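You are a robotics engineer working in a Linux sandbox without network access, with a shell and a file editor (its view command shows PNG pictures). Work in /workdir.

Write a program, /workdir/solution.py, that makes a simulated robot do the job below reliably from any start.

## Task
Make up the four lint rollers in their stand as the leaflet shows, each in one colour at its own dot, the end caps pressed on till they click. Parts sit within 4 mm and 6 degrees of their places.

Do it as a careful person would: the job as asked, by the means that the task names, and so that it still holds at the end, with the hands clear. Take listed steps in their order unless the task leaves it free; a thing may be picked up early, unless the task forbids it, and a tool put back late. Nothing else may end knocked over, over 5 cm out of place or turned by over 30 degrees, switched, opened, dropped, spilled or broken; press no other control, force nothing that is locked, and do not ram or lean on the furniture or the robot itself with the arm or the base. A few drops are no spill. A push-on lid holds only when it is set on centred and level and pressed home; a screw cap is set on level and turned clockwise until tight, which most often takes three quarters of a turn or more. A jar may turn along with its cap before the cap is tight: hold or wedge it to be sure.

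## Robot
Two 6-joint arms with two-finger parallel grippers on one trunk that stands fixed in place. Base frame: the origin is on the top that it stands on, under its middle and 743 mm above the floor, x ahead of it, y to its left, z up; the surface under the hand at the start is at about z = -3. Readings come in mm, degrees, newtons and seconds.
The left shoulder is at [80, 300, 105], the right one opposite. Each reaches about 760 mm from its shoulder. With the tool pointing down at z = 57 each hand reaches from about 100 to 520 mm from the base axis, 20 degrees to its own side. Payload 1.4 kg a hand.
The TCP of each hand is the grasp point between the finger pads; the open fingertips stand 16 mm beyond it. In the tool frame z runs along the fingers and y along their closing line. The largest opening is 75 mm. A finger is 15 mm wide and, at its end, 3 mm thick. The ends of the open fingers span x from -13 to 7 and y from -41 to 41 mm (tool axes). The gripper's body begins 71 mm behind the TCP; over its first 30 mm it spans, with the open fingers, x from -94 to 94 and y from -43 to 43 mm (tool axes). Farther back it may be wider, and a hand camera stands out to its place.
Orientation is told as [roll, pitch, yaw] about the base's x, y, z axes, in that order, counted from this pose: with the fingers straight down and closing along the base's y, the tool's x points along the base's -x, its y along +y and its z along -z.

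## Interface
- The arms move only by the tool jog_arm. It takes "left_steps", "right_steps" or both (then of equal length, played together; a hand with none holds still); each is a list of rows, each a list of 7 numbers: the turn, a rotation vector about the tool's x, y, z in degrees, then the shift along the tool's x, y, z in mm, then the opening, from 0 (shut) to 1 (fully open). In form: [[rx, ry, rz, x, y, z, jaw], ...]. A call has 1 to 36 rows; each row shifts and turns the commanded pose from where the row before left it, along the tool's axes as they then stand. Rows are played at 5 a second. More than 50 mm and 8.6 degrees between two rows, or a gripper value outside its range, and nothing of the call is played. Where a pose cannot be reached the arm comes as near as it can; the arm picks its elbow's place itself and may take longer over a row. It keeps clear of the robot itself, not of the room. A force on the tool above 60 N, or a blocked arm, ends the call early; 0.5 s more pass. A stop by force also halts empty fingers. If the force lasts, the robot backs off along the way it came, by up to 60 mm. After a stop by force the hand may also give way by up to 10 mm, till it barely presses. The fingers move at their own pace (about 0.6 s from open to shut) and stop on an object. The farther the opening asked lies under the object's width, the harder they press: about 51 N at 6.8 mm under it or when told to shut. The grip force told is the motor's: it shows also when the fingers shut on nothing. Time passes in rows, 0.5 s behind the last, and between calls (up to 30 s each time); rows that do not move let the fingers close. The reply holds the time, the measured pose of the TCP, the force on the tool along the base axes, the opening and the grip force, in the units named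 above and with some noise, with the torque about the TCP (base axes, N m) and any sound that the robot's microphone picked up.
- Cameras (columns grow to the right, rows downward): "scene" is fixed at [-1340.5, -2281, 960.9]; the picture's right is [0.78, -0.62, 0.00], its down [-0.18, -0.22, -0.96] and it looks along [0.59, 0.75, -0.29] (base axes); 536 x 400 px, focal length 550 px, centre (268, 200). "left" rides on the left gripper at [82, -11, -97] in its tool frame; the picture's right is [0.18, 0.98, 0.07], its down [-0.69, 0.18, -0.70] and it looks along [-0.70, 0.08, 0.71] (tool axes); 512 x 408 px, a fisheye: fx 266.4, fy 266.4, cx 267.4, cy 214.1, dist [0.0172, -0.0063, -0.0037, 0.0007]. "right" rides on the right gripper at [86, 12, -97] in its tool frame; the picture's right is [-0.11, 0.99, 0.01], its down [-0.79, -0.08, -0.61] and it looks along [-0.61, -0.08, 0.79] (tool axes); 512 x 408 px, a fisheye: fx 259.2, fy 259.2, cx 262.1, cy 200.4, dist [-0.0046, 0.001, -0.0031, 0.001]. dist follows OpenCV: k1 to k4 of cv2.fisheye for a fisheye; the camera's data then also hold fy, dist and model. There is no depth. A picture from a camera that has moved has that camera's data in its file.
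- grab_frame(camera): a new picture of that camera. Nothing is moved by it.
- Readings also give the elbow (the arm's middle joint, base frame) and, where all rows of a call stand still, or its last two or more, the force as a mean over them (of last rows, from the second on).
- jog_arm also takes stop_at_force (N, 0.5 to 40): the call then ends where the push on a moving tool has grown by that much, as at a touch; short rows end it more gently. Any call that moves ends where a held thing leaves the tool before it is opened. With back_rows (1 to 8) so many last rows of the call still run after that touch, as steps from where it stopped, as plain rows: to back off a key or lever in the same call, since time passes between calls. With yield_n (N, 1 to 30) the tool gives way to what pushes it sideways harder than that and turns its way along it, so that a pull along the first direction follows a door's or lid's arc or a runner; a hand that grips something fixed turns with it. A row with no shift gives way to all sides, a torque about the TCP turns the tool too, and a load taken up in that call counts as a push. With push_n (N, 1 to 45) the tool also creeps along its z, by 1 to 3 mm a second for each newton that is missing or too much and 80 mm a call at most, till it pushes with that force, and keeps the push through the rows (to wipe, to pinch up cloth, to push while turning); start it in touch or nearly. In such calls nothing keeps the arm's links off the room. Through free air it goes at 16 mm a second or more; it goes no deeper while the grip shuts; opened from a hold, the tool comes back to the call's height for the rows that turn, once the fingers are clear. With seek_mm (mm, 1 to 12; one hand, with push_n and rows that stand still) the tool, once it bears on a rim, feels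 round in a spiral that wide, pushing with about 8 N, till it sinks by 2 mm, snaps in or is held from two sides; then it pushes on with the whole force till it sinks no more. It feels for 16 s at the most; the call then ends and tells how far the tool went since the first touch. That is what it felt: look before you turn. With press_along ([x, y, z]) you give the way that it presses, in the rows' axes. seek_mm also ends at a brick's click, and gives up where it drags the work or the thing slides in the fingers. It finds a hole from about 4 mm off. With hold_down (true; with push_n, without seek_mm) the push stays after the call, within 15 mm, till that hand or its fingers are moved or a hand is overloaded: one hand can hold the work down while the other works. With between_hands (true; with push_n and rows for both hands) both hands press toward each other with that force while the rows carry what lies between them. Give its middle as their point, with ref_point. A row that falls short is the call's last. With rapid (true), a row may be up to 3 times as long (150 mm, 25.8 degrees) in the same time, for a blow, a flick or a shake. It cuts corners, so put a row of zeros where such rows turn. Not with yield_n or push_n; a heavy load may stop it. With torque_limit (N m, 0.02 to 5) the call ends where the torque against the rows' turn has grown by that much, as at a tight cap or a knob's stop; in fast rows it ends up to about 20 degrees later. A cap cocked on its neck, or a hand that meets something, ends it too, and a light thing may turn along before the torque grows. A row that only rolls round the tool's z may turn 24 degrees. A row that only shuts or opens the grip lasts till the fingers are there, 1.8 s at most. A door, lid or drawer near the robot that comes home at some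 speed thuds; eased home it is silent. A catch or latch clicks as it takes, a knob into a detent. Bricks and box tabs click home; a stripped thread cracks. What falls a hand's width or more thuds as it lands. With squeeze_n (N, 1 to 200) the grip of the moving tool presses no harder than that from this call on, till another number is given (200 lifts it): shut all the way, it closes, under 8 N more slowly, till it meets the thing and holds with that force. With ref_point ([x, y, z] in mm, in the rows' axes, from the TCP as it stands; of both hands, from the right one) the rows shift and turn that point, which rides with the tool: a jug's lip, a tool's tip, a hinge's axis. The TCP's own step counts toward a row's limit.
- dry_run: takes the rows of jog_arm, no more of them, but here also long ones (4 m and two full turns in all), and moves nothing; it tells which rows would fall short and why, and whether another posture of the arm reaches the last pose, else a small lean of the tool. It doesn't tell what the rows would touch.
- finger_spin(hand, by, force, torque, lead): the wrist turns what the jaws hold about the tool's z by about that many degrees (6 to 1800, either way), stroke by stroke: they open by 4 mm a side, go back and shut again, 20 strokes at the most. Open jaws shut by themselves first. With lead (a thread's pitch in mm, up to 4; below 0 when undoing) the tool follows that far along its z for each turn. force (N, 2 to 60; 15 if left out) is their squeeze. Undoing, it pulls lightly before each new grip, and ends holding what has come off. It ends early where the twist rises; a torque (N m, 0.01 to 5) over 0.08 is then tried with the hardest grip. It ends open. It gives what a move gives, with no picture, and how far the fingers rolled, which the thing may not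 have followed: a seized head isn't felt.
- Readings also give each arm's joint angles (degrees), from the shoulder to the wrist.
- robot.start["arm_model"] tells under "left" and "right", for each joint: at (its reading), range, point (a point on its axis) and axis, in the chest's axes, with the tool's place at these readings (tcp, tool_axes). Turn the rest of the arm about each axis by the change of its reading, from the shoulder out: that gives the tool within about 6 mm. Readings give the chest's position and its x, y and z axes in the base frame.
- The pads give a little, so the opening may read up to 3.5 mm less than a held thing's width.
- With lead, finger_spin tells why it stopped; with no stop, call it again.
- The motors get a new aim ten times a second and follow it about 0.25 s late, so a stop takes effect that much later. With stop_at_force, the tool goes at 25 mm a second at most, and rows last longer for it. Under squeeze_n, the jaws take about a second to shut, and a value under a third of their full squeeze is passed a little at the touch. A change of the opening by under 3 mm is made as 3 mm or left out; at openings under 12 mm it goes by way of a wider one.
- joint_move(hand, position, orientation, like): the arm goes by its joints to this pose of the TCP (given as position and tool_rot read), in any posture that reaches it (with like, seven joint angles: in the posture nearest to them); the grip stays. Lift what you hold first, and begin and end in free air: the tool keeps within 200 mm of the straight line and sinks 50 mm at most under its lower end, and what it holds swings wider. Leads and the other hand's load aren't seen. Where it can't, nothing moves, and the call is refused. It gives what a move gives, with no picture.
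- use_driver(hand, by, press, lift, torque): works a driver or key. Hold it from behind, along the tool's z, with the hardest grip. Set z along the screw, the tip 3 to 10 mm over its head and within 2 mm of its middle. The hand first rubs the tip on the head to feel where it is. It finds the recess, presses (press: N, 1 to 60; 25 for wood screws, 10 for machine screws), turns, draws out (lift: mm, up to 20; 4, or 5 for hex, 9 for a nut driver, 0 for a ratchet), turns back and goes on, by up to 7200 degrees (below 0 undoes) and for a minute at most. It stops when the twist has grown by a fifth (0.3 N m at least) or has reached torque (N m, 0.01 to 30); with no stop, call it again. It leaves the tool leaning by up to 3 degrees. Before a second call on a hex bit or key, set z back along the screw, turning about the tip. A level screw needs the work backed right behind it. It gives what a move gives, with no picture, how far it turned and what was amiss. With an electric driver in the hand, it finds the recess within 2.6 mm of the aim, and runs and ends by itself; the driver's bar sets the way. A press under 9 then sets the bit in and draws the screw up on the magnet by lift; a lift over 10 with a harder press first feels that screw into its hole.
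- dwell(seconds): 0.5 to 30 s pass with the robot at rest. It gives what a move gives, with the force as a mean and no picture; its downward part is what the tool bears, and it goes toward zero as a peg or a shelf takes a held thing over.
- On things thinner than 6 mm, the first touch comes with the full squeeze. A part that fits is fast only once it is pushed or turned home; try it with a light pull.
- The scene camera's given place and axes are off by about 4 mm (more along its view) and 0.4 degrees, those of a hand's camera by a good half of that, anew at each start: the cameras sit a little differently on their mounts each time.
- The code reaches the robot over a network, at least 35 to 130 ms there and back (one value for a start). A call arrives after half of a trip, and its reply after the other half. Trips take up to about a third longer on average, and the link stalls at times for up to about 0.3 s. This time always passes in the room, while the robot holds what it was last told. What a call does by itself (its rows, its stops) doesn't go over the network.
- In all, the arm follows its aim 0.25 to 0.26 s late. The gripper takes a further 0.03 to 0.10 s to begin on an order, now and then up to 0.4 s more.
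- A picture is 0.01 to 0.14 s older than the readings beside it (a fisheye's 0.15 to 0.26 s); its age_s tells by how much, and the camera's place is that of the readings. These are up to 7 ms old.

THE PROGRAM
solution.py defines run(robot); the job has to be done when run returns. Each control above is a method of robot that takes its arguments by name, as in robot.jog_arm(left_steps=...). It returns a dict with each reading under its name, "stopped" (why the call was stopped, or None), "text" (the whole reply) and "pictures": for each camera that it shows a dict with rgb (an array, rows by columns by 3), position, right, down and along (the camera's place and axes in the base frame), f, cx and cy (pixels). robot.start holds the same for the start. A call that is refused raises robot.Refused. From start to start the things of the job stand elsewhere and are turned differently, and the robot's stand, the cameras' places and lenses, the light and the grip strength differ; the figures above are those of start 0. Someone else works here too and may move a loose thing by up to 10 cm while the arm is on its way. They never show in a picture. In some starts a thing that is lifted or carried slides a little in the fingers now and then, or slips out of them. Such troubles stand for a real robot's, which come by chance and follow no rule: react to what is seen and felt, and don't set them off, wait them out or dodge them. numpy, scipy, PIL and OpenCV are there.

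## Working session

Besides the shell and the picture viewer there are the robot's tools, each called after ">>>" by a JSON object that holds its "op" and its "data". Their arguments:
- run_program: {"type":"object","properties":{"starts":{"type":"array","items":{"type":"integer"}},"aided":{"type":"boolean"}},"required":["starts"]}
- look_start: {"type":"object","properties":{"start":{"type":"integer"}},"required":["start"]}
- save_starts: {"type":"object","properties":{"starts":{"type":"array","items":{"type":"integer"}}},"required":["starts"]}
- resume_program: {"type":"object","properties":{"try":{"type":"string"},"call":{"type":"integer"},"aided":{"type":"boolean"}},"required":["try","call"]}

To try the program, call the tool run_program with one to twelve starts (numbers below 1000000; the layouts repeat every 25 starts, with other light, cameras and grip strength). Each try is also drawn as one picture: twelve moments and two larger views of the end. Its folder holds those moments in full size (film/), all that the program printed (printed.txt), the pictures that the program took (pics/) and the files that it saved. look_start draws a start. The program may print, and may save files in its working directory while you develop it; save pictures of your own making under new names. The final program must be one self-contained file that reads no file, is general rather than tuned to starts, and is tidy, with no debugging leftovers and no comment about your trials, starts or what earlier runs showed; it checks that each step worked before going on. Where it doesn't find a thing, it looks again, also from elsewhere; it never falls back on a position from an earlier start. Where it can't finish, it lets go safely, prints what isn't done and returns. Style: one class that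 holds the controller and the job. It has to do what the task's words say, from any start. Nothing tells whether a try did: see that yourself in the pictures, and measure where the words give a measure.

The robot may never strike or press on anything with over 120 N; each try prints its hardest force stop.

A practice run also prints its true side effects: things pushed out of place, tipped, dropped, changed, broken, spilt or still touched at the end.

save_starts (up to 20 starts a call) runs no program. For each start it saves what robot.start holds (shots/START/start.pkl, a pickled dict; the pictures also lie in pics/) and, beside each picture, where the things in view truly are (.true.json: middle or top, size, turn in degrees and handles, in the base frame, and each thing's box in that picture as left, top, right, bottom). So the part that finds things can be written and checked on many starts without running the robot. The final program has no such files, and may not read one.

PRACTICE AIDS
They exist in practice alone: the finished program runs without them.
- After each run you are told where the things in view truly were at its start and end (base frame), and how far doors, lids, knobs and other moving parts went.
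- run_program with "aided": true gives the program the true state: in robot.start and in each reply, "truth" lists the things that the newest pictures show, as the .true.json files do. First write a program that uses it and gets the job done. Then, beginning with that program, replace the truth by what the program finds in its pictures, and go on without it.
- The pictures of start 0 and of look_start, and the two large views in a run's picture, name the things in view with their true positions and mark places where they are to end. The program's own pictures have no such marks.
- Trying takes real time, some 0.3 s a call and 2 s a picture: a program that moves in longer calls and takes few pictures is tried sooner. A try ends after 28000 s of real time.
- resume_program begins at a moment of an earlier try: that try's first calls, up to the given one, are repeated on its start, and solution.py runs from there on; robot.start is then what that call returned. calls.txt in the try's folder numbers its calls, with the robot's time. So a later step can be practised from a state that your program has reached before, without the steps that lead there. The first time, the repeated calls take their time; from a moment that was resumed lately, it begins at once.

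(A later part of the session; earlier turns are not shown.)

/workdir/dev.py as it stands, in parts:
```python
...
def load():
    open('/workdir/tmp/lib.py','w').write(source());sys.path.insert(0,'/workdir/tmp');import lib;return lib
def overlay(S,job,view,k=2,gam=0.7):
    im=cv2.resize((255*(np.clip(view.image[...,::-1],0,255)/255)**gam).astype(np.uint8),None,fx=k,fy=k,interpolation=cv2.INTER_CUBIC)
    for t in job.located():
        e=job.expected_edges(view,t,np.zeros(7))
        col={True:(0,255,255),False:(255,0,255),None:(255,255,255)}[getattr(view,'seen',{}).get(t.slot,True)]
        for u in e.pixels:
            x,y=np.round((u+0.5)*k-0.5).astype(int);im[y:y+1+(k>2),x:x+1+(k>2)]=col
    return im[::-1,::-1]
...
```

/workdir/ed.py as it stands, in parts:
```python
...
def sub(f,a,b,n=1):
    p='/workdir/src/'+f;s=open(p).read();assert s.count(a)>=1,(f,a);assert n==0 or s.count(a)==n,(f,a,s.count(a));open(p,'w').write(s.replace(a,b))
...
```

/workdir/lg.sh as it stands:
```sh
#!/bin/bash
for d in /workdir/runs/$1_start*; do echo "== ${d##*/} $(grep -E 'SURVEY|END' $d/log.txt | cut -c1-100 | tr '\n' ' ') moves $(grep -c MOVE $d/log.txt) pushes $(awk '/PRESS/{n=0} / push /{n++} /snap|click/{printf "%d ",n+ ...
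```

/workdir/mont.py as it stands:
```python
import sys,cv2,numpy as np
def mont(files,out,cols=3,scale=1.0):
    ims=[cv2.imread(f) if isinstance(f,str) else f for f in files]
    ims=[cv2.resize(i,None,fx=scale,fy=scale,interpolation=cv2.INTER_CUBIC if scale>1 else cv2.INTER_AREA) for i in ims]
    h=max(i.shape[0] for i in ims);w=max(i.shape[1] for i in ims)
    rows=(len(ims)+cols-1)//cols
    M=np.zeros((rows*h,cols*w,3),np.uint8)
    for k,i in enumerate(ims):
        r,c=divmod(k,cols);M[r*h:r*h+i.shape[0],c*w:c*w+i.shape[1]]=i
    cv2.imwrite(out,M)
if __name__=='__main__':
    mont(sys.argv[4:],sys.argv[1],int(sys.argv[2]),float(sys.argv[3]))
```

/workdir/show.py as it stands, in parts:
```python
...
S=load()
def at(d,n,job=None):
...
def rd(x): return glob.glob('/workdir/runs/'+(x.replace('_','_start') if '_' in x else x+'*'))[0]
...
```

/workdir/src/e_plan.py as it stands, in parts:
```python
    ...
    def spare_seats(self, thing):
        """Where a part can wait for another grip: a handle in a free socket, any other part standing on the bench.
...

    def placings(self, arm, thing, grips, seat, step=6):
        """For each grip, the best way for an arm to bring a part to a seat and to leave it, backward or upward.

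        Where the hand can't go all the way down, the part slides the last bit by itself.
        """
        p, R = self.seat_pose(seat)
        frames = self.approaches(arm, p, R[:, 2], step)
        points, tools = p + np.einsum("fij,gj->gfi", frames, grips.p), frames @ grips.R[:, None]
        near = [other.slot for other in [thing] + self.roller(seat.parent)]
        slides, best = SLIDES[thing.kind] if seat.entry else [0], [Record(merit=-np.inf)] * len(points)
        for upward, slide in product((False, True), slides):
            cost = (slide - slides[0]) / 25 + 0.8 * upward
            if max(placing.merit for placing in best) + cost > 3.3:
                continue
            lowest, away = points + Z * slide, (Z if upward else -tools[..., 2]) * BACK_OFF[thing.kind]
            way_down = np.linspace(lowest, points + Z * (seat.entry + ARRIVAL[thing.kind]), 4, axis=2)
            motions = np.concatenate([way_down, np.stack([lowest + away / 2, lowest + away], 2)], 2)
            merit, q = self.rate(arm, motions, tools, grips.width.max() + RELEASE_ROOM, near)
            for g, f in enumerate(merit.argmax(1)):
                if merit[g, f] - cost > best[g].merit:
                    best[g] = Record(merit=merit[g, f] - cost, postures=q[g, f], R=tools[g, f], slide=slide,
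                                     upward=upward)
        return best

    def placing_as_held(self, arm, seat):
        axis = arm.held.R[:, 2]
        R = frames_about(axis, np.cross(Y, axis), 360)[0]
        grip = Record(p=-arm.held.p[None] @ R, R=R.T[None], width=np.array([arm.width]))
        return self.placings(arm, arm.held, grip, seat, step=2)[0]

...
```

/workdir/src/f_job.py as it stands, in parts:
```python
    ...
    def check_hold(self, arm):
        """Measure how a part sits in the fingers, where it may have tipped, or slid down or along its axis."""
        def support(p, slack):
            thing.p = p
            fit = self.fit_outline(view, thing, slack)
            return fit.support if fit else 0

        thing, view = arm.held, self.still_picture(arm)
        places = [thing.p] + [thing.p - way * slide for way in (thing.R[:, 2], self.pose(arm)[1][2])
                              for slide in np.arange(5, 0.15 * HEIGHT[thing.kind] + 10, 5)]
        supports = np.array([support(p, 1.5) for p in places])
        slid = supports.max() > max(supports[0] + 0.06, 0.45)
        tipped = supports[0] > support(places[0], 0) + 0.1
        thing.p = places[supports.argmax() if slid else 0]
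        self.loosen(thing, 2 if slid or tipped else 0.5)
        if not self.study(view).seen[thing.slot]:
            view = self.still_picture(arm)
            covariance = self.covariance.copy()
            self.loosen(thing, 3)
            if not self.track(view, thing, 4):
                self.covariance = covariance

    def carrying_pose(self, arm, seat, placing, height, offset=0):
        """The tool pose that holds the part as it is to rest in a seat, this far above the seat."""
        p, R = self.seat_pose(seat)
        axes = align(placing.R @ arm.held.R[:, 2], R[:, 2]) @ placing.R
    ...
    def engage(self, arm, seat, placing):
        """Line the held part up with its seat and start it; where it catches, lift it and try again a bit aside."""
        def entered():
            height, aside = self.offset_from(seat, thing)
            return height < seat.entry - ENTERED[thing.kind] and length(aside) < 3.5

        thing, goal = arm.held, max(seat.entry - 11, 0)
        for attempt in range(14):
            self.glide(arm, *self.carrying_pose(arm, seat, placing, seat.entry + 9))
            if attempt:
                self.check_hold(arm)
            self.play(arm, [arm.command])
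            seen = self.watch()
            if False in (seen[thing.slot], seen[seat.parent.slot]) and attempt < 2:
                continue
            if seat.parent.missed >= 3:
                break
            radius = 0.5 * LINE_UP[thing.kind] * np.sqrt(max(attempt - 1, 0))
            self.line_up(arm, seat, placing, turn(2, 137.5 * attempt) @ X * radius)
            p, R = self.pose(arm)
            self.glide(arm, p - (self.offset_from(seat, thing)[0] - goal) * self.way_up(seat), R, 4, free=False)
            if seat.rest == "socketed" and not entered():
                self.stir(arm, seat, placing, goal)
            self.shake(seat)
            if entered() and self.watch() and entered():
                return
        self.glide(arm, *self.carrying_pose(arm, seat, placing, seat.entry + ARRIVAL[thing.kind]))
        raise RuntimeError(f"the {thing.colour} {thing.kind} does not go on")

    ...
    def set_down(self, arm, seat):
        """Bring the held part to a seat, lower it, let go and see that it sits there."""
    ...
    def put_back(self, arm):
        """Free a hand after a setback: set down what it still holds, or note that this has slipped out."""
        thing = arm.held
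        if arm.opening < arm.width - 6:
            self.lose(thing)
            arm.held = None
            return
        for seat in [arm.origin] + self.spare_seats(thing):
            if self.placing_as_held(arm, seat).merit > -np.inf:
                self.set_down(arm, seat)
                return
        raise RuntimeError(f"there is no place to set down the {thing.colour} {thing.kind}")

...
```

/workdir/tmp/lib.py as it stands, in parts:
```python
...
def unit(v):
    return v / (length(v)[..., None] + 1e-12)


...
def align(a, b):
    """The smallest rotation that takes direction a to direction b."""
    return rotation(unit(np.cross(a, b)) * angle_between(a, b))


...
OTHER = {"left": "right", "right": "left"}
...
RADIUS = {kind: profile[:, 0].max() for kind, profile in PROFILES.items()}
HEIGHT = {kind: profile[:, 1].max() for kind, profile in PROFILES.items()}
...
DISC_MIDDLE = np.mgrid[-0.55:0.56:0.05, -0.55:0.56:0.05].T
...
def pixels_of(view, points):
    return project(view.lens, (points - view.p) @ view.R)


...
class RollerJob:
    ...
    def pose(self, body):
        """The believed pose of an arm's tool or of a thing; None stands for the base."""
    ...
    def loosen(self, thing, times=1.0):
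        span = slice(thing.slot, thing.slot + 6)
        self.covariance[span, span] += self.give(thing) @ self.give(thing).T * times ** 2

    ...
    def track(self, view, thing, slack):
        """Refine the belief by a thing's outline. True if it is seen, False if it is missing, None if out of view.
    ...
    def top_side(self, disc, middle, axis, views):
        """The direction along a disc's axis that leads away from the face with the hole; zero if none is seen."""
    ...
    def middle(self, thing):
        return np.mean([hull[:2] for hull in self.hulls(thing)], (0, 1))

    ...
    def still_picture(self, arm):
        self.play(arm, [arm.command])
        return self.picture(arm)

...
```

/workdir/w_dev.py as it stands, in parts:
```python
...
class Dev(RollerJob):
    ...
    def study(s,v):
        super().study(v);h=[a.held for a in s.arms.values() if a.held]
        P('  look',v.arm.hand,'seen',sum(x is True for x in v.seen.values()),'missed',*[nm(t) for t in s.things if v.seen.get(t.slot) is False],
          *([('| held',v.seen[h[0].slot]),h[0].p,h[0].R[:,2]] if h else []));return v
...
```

View /workdir/tmp/a.png

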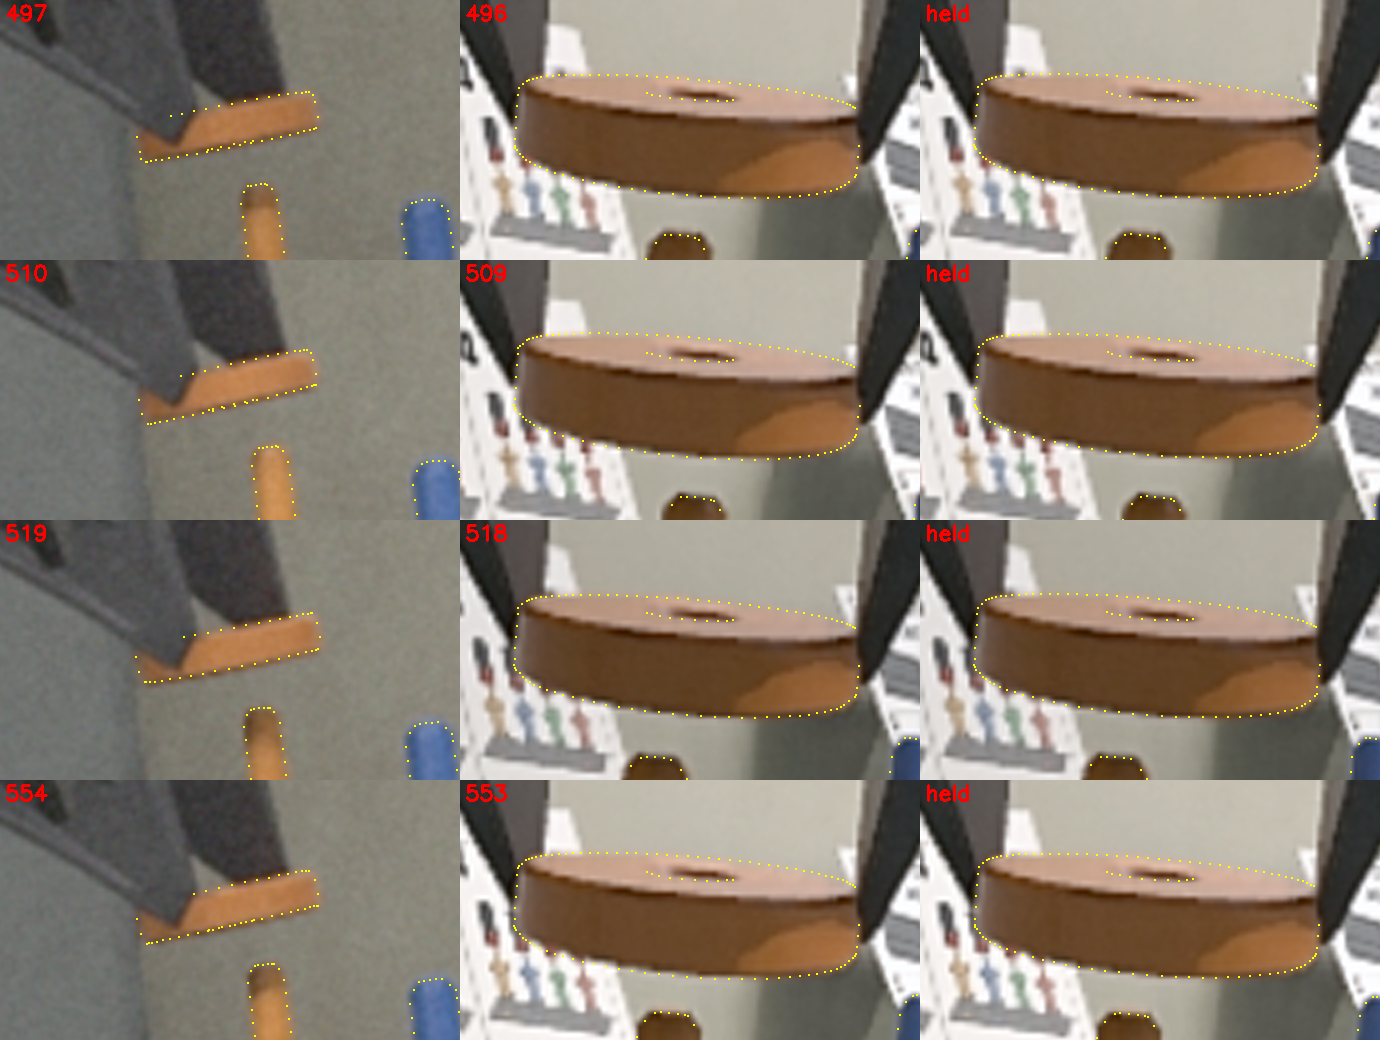

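```bash
cd /workdir && cat > e1.py <<'EOF'
from ed import *
sub('f_job.py','''        if not self.study(view).seen[thing.slot]:
            view = self.still_picture(arm)
            covariance = self.covariance.copy()
            self.loosen(thing, 3)
            if not self.track(view, thing, 4):
                self.covariance = covariance
''','''        if not self.study(view).seen[thing.slot]:
            self.measure_anew(thing, self.still_picture(arm))

    def measure_anew(self, thing, view):
        """Look for a held part well round where it is believed to be."""
        covariance = self.covariance.copy()
        self.loosen(thing, 3)
        if not self.track(view, thing, 4):
            self.covariance = covariance
''')
sub('f_job.py','''            if attempt:
                self.check_hold(arm)
''','''            if attempt % 3 == 2:
                self.measure_anew(thing, self.still_picture(self.arms[OTHER[arm.hand]]))
            elif attempt:
                self.check_hold(arm)
''')
sub('e_plan.py','def placings(self, arm, thing, grips, seat, step=6):','def placings(self, arm, thing, grips, seat, step=6, falls=(0,)):')
sub('e_plan.py','SLIDES[thing.kind] if seat.entry else [0], ','SLIDES[thing.kind] if seat.entry else falls, ')
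sub('e_plan.py','seat, step=2)[0]','seat, step=2, falls=(0, 6, 15, 30))[0]')
sub('f_job.py','''        for seat in [arm.origin] + self.spare_seats(thing):
            if self.placing_as_held(arm, seat).merit > -np.inf:
                self.set_down(arm, seat)
                return
''','''        for fall, seat in product((0, 30), [arm.origin] + self.spare_seats(thing)):
            placing = self.placing_as_held(arm, seat)
            if placing.merit > -np.inf and (seat.entry or placing.slide <= fall):
                self.set_down(arm, seat)
                return
''')
EOF
python e1.py; python build.py w_dev.py; cat > t94.py <<'EOF'
from show import *
j,v=at(rd('032_30'),641);arm=v.arm;j.bare=pickle.load(open(rd('032_30')+'/c0650.pkl','rb'))['bare']
for seat in [arm.origin]+j.spare_seats(arm.held):
    p=j.placing_as_held(arm,seat);print(seat.place,p.merit,getattr(p,'slide',None))
EOF
OMP_NUM_THREADS=1 timeout 200 python t94.py; for s in 26 32 33 35 38; do echo == $s; grep -E 'MOVE|SETB|DROP|FOUND' runs/032_start$s/log.txt | grep cap | sed "s/array//g; s/'carry_out', //g; s/t=[0-9]* real=[0-9]* //" | grep -v 'slipped out' | cut -c1-150; done
```

```text
[ 363.49 -204.85    0.24] 1.0307151711260465 15
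[ 110. -100.    0.] -7.4179108791070565 15
[210. 240.   0.] -0.07105618887978737 15
[370. -20.   0.] 0.9406382049696193 15
[370. -80.   0.] 0.9763622008013296 15
[ 90. 100.   0.] 0.4641008418179603 15
[ 150. -140.    0.] 1.1994050542676131 15
[ 410. -120.    0.] 1.123862408545337 15
[270. 220.   0.] 0.29501463864950184 15
[370. 120.   0.] -2.1308940397099745 30
[350.  40.   0.] -0.11183529913029022 15
[170. -60.   0.] -2.2172327597324837 15
[170. 280.   0.] -inf None
== 26
1456 MOVE ocap left ('cap', 'orange') merit 4.5 lean 40 h 20 slide 0 [432. -16.  -1.] [-72.  24. -35.  62.   1.   0.]
1470 DROP ocap [387. -30. 354.]
1487 FOUND ('ocap', 'lying', ([ 365., -193.,   21.]), ([ 0.11, -0.99, -0.1 ]))
1487 MOVE rcap right ('cap', 'red') merit 4.6 lean 35 h 20 slide 0 [430.  62.  -1.] [ 69.  13. -24.  66.  -1.   0.]
1500 DROP rcap [295.  82. 261.]
1541 FOUND ('rcap', 'lying', ([331.,  71.,   8.]), ([-0., -0., -1.]))
1541 MOVE rcap left [241.74 254.31  23.97] merit 0.1 lean 135 h -3 slide 0 [331.  71.  16.] [ 37. -14.  68.  42.  41. -81.]
1567 MOVE rcap left ('cap', 'red') merit 3.7 lean 75 h 14 slide 0 [245. 263.  23.] [-43. -57.  49.  25.  19.   4.]
1626 MOVE ocap right ('cap', 'orange') merit 0.5 lean 75 h 11 slide 0 [ 366. -186.   20.] [ 111.  -60.   58.   71.   73. -111.]
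1632 SETBACK the orange cap lies the other way round ['pick_up']
1632 MOVE ocap right ('cap', 'orange') merit 3.5 lean 50 h 19 slide 0 [ 366. -201.   19.] [ 44. -46.  25.  62.  -1.  -0.]
== 32
1191 MOVE gcap right ('cap', 'green') merit 4.5 lean 35 h 20 slide 0 [498. -97.  -6.] [ 64. -21.  16.  60.  -2.  -1.]
1205 DROP gcap [294. -39. 234.]
1224 FOUND ('gcap', 'lying', ([405., -26.,   7.]), ([ 0.  ,  0.01, -1.  ]))
1224 MOVE rcap right ('cap', 'red') merit 4.4 lean 35 h 20 slide 0 [479.  44.  -6.] [82. -9.  7. 61. 15. 25.]
1236 DROP rcap [233.  79. 222.]
1262 FOUND ('rcap', 'lying', ([318.,  70.,   8.]), ([-0.01, -0.  , -1.  ]))
1262 MOVE bcap right ('cap', 'blue') merit 4.4 lean 35 h 20 slide 0 [ 483. -178.   -6.] [ 44. -25.  18.  66. -15. -21.]
1277 DROP bcap [ 414. -156.  290.]
1295 FOUND ('bcap', 'lying', ([ 446., -128.,    7.]), ([ 0.02,  0.01, -1.  ]))
1295 MOVE ocap right ('cap', 'orange') merit 4.5 lean 35 h 20 slide 0 [457. -17.  -6.] [ 35. -29.  20.  65.   4.   6.]
1310 DROP ocap [ 305. -126.  244.]
1331 FOUND ('ocap', 'lying', ([353., -83.,   8.]), ([ 0.01,  0.01, -1.  ]))
1331 MOVE rcap left [250.   234.41  21.04] merit 0.2 lean 135 h -5 slide 0 [318.  71.   9.] [ 23.   8.  52.  50.  37. -60.]
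1344 SETBACK the red cap can't be brought to its seat as it is held ['set_down']
1354 MOVE rcap left [230.   234.41  21.04] merit 0.2 lean 135 h -5 slide 0 [320.  71.   9.] [ 26.   5.  55.  51.  37. -58.]
1378 MOVE rcap left ('cap', 'red') merit 3.8 lean 60 h 17 slide 0 [231. 235.  14.] [-88. -35.  37.  31. -25. -17.]
1388 SETBACK the red cap lies the other way round ['pick_up']
1388 MOVE rcap left ('cap', 'red') merit 3.9 lean 50 h 19 slide 0 [231. 221.  15.] [-82. -28.  28.  41. -13. -12.]
1569 SETBACK the red cap does not go on ['set_down', 'engage']
1581 MOVE rcap left ('cap', 'red') merit 3.8 lean 50 h 19 slide 0 [231. 225.  15.] [-69. -27.  27.  42.  15.  12.]
1761 SETBACK the red cap does not go on ['set_down', 'engage']
1771 MOVE rcap left ('cap', 'red') merit 3.6 lean 75 h 14 slide 0 [229. 229.  14.] [-76. -49.  55.   9.   1.   0.]
1778 SETBACK the red cap lies the other way round ['pick_up']
1778 MOVE rcap left ('cap', 'red') merit 3.7 lean 75 h 14 slide 0 [229. 244.  12.] [-76. -49.  55.   9.   1.   0.]
1785 SETBACK the red cap lies the other way round ['pick_up']
1785 MOVE rcap left ('cap', 'red') merit 3.1 lean 60 h 17 slide 0 [230. 229.  15.] [-54. -24.  29.  43.  47.  39.]
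1956 SETBACK the red cap does not go on ['set_down', 'engage']
1966 FOUND GIVE UP cap ['red', 'orange', 'green', 'blue'] too many tries rcap
1966 MOVE ocap left [337.2   92.47  21.02] merit -0.1 lean 135 h -5 slide 0 [353. -83.   9.] [-13.  34.  12.  58.  39. -67.]
1991 MOVE ocap left ('cap', 'orange') merit 3.8 lean 50 h 19 slide 0 [339.  98.  15.] [-60.  23. -22.  45.  29.  26.]
2049 MOVE gcap left [337.2   92.47  21.03] merit 0.1 lean 135 h -5 slide 0 [405. -27.   8.] [-13.  34.  12.  58.  39. -67.]
2073 MOVE gcap left ('cap', 'green') merit 3.8 lean 50 h 19 slide 0 [340.  97.  14.] [-72. -14.  19.  35.   1.   0.]
2130 MOVE bcap right [297.53  27.2   21.03] merit -0.2 lean 135 h -5 slide 0 [ 445. -128.    9.] [ 75.  44.  -5.  64.  39. -71.]
2159 MOVE bcap right ('cap', 'blue') merit 3.5 lean 60 h 17 slide 0 [294.  27.  13.] [ 74. -44.  39.  46.  38.  28.]
== 33
1208 MOVE gcap right ('cap', 'green') merit 4.3 lean 35 h 20 slide 0 [ 451. -146.   -5.] [ 29. -22.  12.  66.  -1.  -0.]
1222 DROP gcap [ 370. -183.  236.]
1306 FOUND ('gcap', 'lying', ([ 410., -148.,    8.]), ([ 0.02,  0.03, -1.  ]))
1306 MOVE bcap right ('cap', 'blue') merit 4.1 lean 35 h 20 slide 0 [ 425. -261.   -4.] [ 46. -11.   4.  65.  12.  19.]
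1320 DROP bcap [ 496. -164.  298.]
1333 FOUND ('bcap', 'standing', ([ 482., -168.,    8.]), ([-0., -0.,  1.]))
1333 MOVE rcap right ('cap', 'red') merit 4.3 lean 40 h 20 slide 0 [491.   3.  -5.] [  9. -33.  19.  65.  -6.  -7.]
1350 DROP rcap [ 300. -240.  262.]
1368 FOUND ('rcap', 'standing', ([ 348., -254.,    8.]), ([-0., -0.,  1.]))
1368 MOVE bcap right ('cap', 'blue') merit 4.4 lean 35 h 20 slide 0 [ 482. -167.   -5.] [ 35. -10.   2.  67. -17. -26.]
1420 MOVE rcap right [310. 120.   0.] merit 2.6 lean 10 h 20 slide 0 [ 348. -254.   -5.] [ 59.  56. -43.  68.  -1.  -0.]
1445 MOVE rcap right ('cap', 'red') merit 4.2 lean 40 h 20 slide 0 [310. 121.  -5.] [ 19. -33.  19.  66.  12.  14.]
1484 FOUND ('rcap', 'lying', ([123.,  -9.,   8.]), ([ 0.  , -0.01, -1.  ]))
1484 MOVE rcap left [197.9  133.68  22.96] merit 0.3 lean 135 h -4 slide 0 [123.  -9.  11.] [-10.   9.  50.  49.  39. -64.]
1509 MOVE rcap left ('cap', 'red') merit 4.0 lean 60 h 17 slide 0 [197. 143.  19.] [-68.  30. -27.  28.   1.  -0.]
1520 SETBACK the red cap lies the other way round ['pick_up']
1520 MOVE rcap left ('cap', 'red') merit 3.6 lean 60 h 17 slide 0 [188. 130.  18.] [-68.  30. -27.  28.   1.  -0.]
1530 SETBACK the red cap lies the other way round ['pick_up']
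1530 MOVE rcap left ('cap', 'red') merit 3.5 lean 75 h 14 slide 0 [196. 143.  16.] [-66.  21.  -1.  -4.   9.   1.]
1584 MOVE gcap left [236.32 132.1   22.96] merit -0.1 lean 135 h -4 slide 0 [ 410. -148.   11.] [-78.  12.  44.  49. -38.  67.]
1608 MOVE gcap left ('cap', 'green') merit 3.8 lean 50 h 19 slide 0 [232. 135.  18.] [-64.  22. -23.  42.   2.  -0.]
== 35
1297 MOVE ocap left ('cap', 'orange') merit 3.6 lean 45 h 19 slide 0 [ 332. -123.   -5.] [-56. -14.  13.  46.   0.  -0.]
1311 DROP ocap [ 406. -122.  248.]
1329 FOUND ('ocap', 'lying', ([ 371., -219.,    8.]), ([ 0.02,  0.02, -1.  ]))
1329 MOVE rcap right ('cap', 'red') merit 4.2 lean 35 h 20 slide 0 [461.  34.  -5.] [ 23. -31.  17.  70.  -1.  -0.]
1342 DROP rcap [ 368. -105.  255.]
1363 FOUND ('rcap', 'lying', ([481., -24.,   7.]), ([ 0.02,  0.02, -1.  ]))
1363 MOVE gcap right ('cap', 'green') merit 4.3 lean 35 h 20 slide 0 [438. -65.  -5.] [ 45. -22.  12.  67.  12.  20.]
1376 DROP gcap [485. -91. 301.]
1393 FOUND ('gcap', 'lying', ([ 500., -210.,   20.]), ([ 0.45,  0.43, -0.79]))
1393 MOVE rcap left [223.36 167.71  22.45] merit 0.3 lean 135 h -4 slide 0 [481. -25.  10.] [-11.  27.  26.  71.  26. -33.]
1403 SETBACK the red cap lies the other way round ['pick_up']
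1403 MOVE rcap right ('cap', 'red') merit 4.1 lean 45 h 19 slide 0 [481. -25.  -6.] [ 10. -38.  24.  65. -22. -24.]
1411 SETBACK the red cap lies the other way round ['pick_up']
1411 MOVE rcap left [223.36 167.71  22.45] merit 0.3 lean 135 h -4 slide 0 [481. -25.  10.] [-11.  27.  26.  71.  26. -33.]
1438 MOVE rcap left ('cap', 'red') merit 3.8 lean 60 h 17 slide 0 [225. 168.  15.] [-70.  18. -10.  22.   0.  -0.]
1450 SETBACK the red cap lies the other way round ['pick_up']
1450 MOVE rcap left ('cap', 'red') merit 3.9 lean 50 h 19 slide 0 [212. 161.  15.] [-70.  28. -31.  43.   0.  -0.]
1672 SETBACK the red cap does not go on ['set_down', 'engage']
1683 MOVE rcap left ('cap', 'red') merit 3.9 lean 60 h 17 slide 0 [220. 161.  15.] [-70.  17.  -8.  21.   0.  -0.]
1688 SETBACK the red cap lies the other way round ['pick_up']
1688 MOVE rcap left ('cap', 'red') merit 3.5 lean 60 h 17 slide 0 [232. 168.  11.] [-70.  17.  -8.  21.   0.  -0.]
1698 SETBACK the red cap lies the other way round ['pick_up']
1698 MOVE rcap left ('cap', 'red') merit 2.8 lean 75 h 14 slide 0 [219. 160.  16.] [-70.  10.  14.  -9.   0.  -0.]
1705 SETBACK the red cap lies the other way round ['pick_up']
1705 FOUND GIVE UP cap ['red', 'orange', 'green'] too many tries rcap
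1705 MOVE ocap left [310.   264.58  22.45] merit -0.0 lean 135 h -4 slide 0 [ 371. -218.   10.] [-36.  27.  24.  66. -32.  46.]
1731 MOVE ocap left ('cap', 'orange') merit 3.7 lean 60 h 17 slide 0 [313. 255.  17.] [-45. -24.  29.  28.  24.  15.]
1784 MOVE gcap right [ 110.   -100.     15.45] merit -11.5 lean 170 h -5 slide 0 [ 491. -208.   19.] [76. 11. 31. 58. -1. -0.]
1809 MOVE gcap left [310.   275.42  22.45] merit 0.1 lean 135 h -4 slide 0 [ 110. -100.   10.] [ 26.  21.  33.  57.  36. -57.]
1824 SETBACK the green cap lies the other way round ['pick_up']
1824 MOVE gcap right ('cap', 'green') merit 4.2 lean 35 h 20 slide 0 [ 110. -100.   -5.] [ 33. -22.  12.  67. -14. -20.]
1834 SETBACK the green cap lies the other way round ['pick_up']
1834 MOVE gcap left [310.   275.42  22.45] merit -0.1 lean 135 h -4 slide 0 [ 110. -100.   11.] [ 26.  21.  34.  57.  36. -57.]
1866 MOVE gcap left ('cap', 'green') merit 3.6 lean 75 h 14 slide 0 [306. 282.  14.] [-63.  -4.  28.  -9.   9.   2.]
1873 SETBACK the green cap lies the other way round ['pick_up']
1873 MOVE gcap left ('cap', 'green') merit 3.8 lean 60 h 17 slide 0 [306. 267.  14.] [-66.   2.   9.  19.   0.  -0.]
1880 SETBACK the green cap lies the other way round ['pick_up']
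1880 MOVE gcap left ('cap', 'green') merit 3.6 lean 40 h 20 slide 0 [307. 283.  12.] [-71.  25. -33.  62. -18. -23.]
== 38
1162 MOVE ocap left ('cap', 'orange') merit 4.0 lean 45 h 19 slide 0 [447. -67.  -1.] [-75.  24. -30.  51.  -9. -10.]
1176 DROP ocap [ 317. -141.  340.]
1187 FOUND ('ocap', 'standing', ([ 387., -147.,    8.]), ([-0., -0.,  1.]))
1187 MOVE ocap right ('cap', 'orange') merit 4.1 lean 35 h 20 slide 0 [ 387. -147.   -1.] [ 37. -34.  17.  72.  -0.  -1.]
1246 MOVE bcap right ('cap', 'blue') merit 4.5 lean 35 h 20 slide 0 [ 442. -234.   -1.] [ 55. -29.  15.  69.  -2.  -1.]
1304 MOVE gcap right ('cap', 'green') merit 4.6 lean 35 h 20 slide 0 [ 431. -158.   -1.] [ 70. -20.  10.  65.  -2.  -1.]
1317 DROP gcap [150. -48. 256.]
1343 FOUND ('gcap', 'lying', ([178., -23.,  18.]), ([ 0.13, -0.05,  0.99]))
1343 MOVE rcap left ('cap', 'red') merit 4.5 lean 35 h 20 slide 0 [418.  -8.  -1.] [-84. -15.   7.  65. -12. -18.]
1356 DROP rcap [227.   2. 235.]
1376 FOUND ('rcap', 'lying', ([231., -12.,   8.]), ([-0.  , -0.01, -1.  ]))
1376 MOVE gcap left ('cap', 'green') merit 2.7 lean 45 h 19 slide 0 [179. -23.  10.] [-65.  -3.   0.  58.  32.  38.]
1435 MOVE rcap left [337.74  73.41  22.54] merit 0.1 lean 135 h -4 slide 0 [231. -12.  15.] [-16.  34.  11.  58.  40. -72.]
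1461 MOVE rcap left ('cap', 'red') merit 3.8 lean 60 h 17 slide 0 [343.  79.  17.] [-93. -37.  33.  37. -26. -17.]
1472 SETBACK the red cap lies the other way round ['pick_up']
1472 MOVE rcap left ('cap', 'red') merit 3.5 lean 75 h 14 slide 0 [335.  65.  21.] [-78. -52.  52.  15.   2.  -0.]
1478 SETBACK the red cap lies the other way round ['pick_up']
1478 MOVE rcap left ('cap', 'red') merit 3.4 lean 40 h 20 slide 0 [343.  79.  18.] [-72. -19.  12.  60.  17.  20.]
```

```bash
cd /workdir && cat > t95.py <<'EOF'
"""t95.py colour:run:n ... crops of a cap with the sampled face"""
from show import *
ims=[]
for a in sys.argv[1:]:
    col,run,n=a.split(':');d=rd(run);fs=[int(f[-8:-4]) for f in glob.glob(d+'/v*.pkl')];n=max(f for f in fs if f<=int(n))
    j,v=at(d,n);t=[x for x in j.things if x.kind=='cap' and x.colour[0]==col][0];j.study(v);ax=j.pose(t)[1][:,2];m=j.middle(t)
    facing=S.unit(v.p-m)@ax;ts=j.top_side(t,m,ax,[v])@ax
    face=m+np.sign(facing)*ax*S.HEIGHT['cap']/2+S.DISC_MIDDLE@S.align(S.Z,ax).T[:2]*S.RADIUS['cap']
    k=3.5;im=overlay(S,j,v,k)[::-1,::-1].copy()
    for u in S.pixels_of(v,face[::22,::22].reshape(-1,3)): cv2.circle(im,tuple(((u+.5)*k).astype(int)),2,(255,255,255),-1)
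    c=(S.pixels_of(v,m[None])[0]*k).astype(int)+150;im=np.pad(im,((150,150),(150,150),(0,0)))
    im=im[c[1]-140:c[1]+140,c[0]-150:c[0]+150][::-1,::-1].copy();cv2.putText(im,'%s %d f%.2f %d'%(run[4:],n,facing,ts),(5,20),0,0.6,(255,255,255),2);ims.append(im)
mont(ims,'tmp/a.png',5,1)
EOF
OMP_NUM_THREADS=1 timeout 300 python t95.py o:032_26:1632 r:032_32:1388 r:032_32:1396 r:032_32:1778 r:032_32:1785 r:032_33:1520 r:032_33:1530 r:032_35:1403 r:032_35:1411 r:032_35:1450 r:032_35:1688 r:032_35:1698 r:032_35:1705 g:032_35:1824 g:032_35:1834 g:032_35:1873 g:032_35:1880 r:032_38:1472 r:032_38:1478
```

```text
(no output)
```

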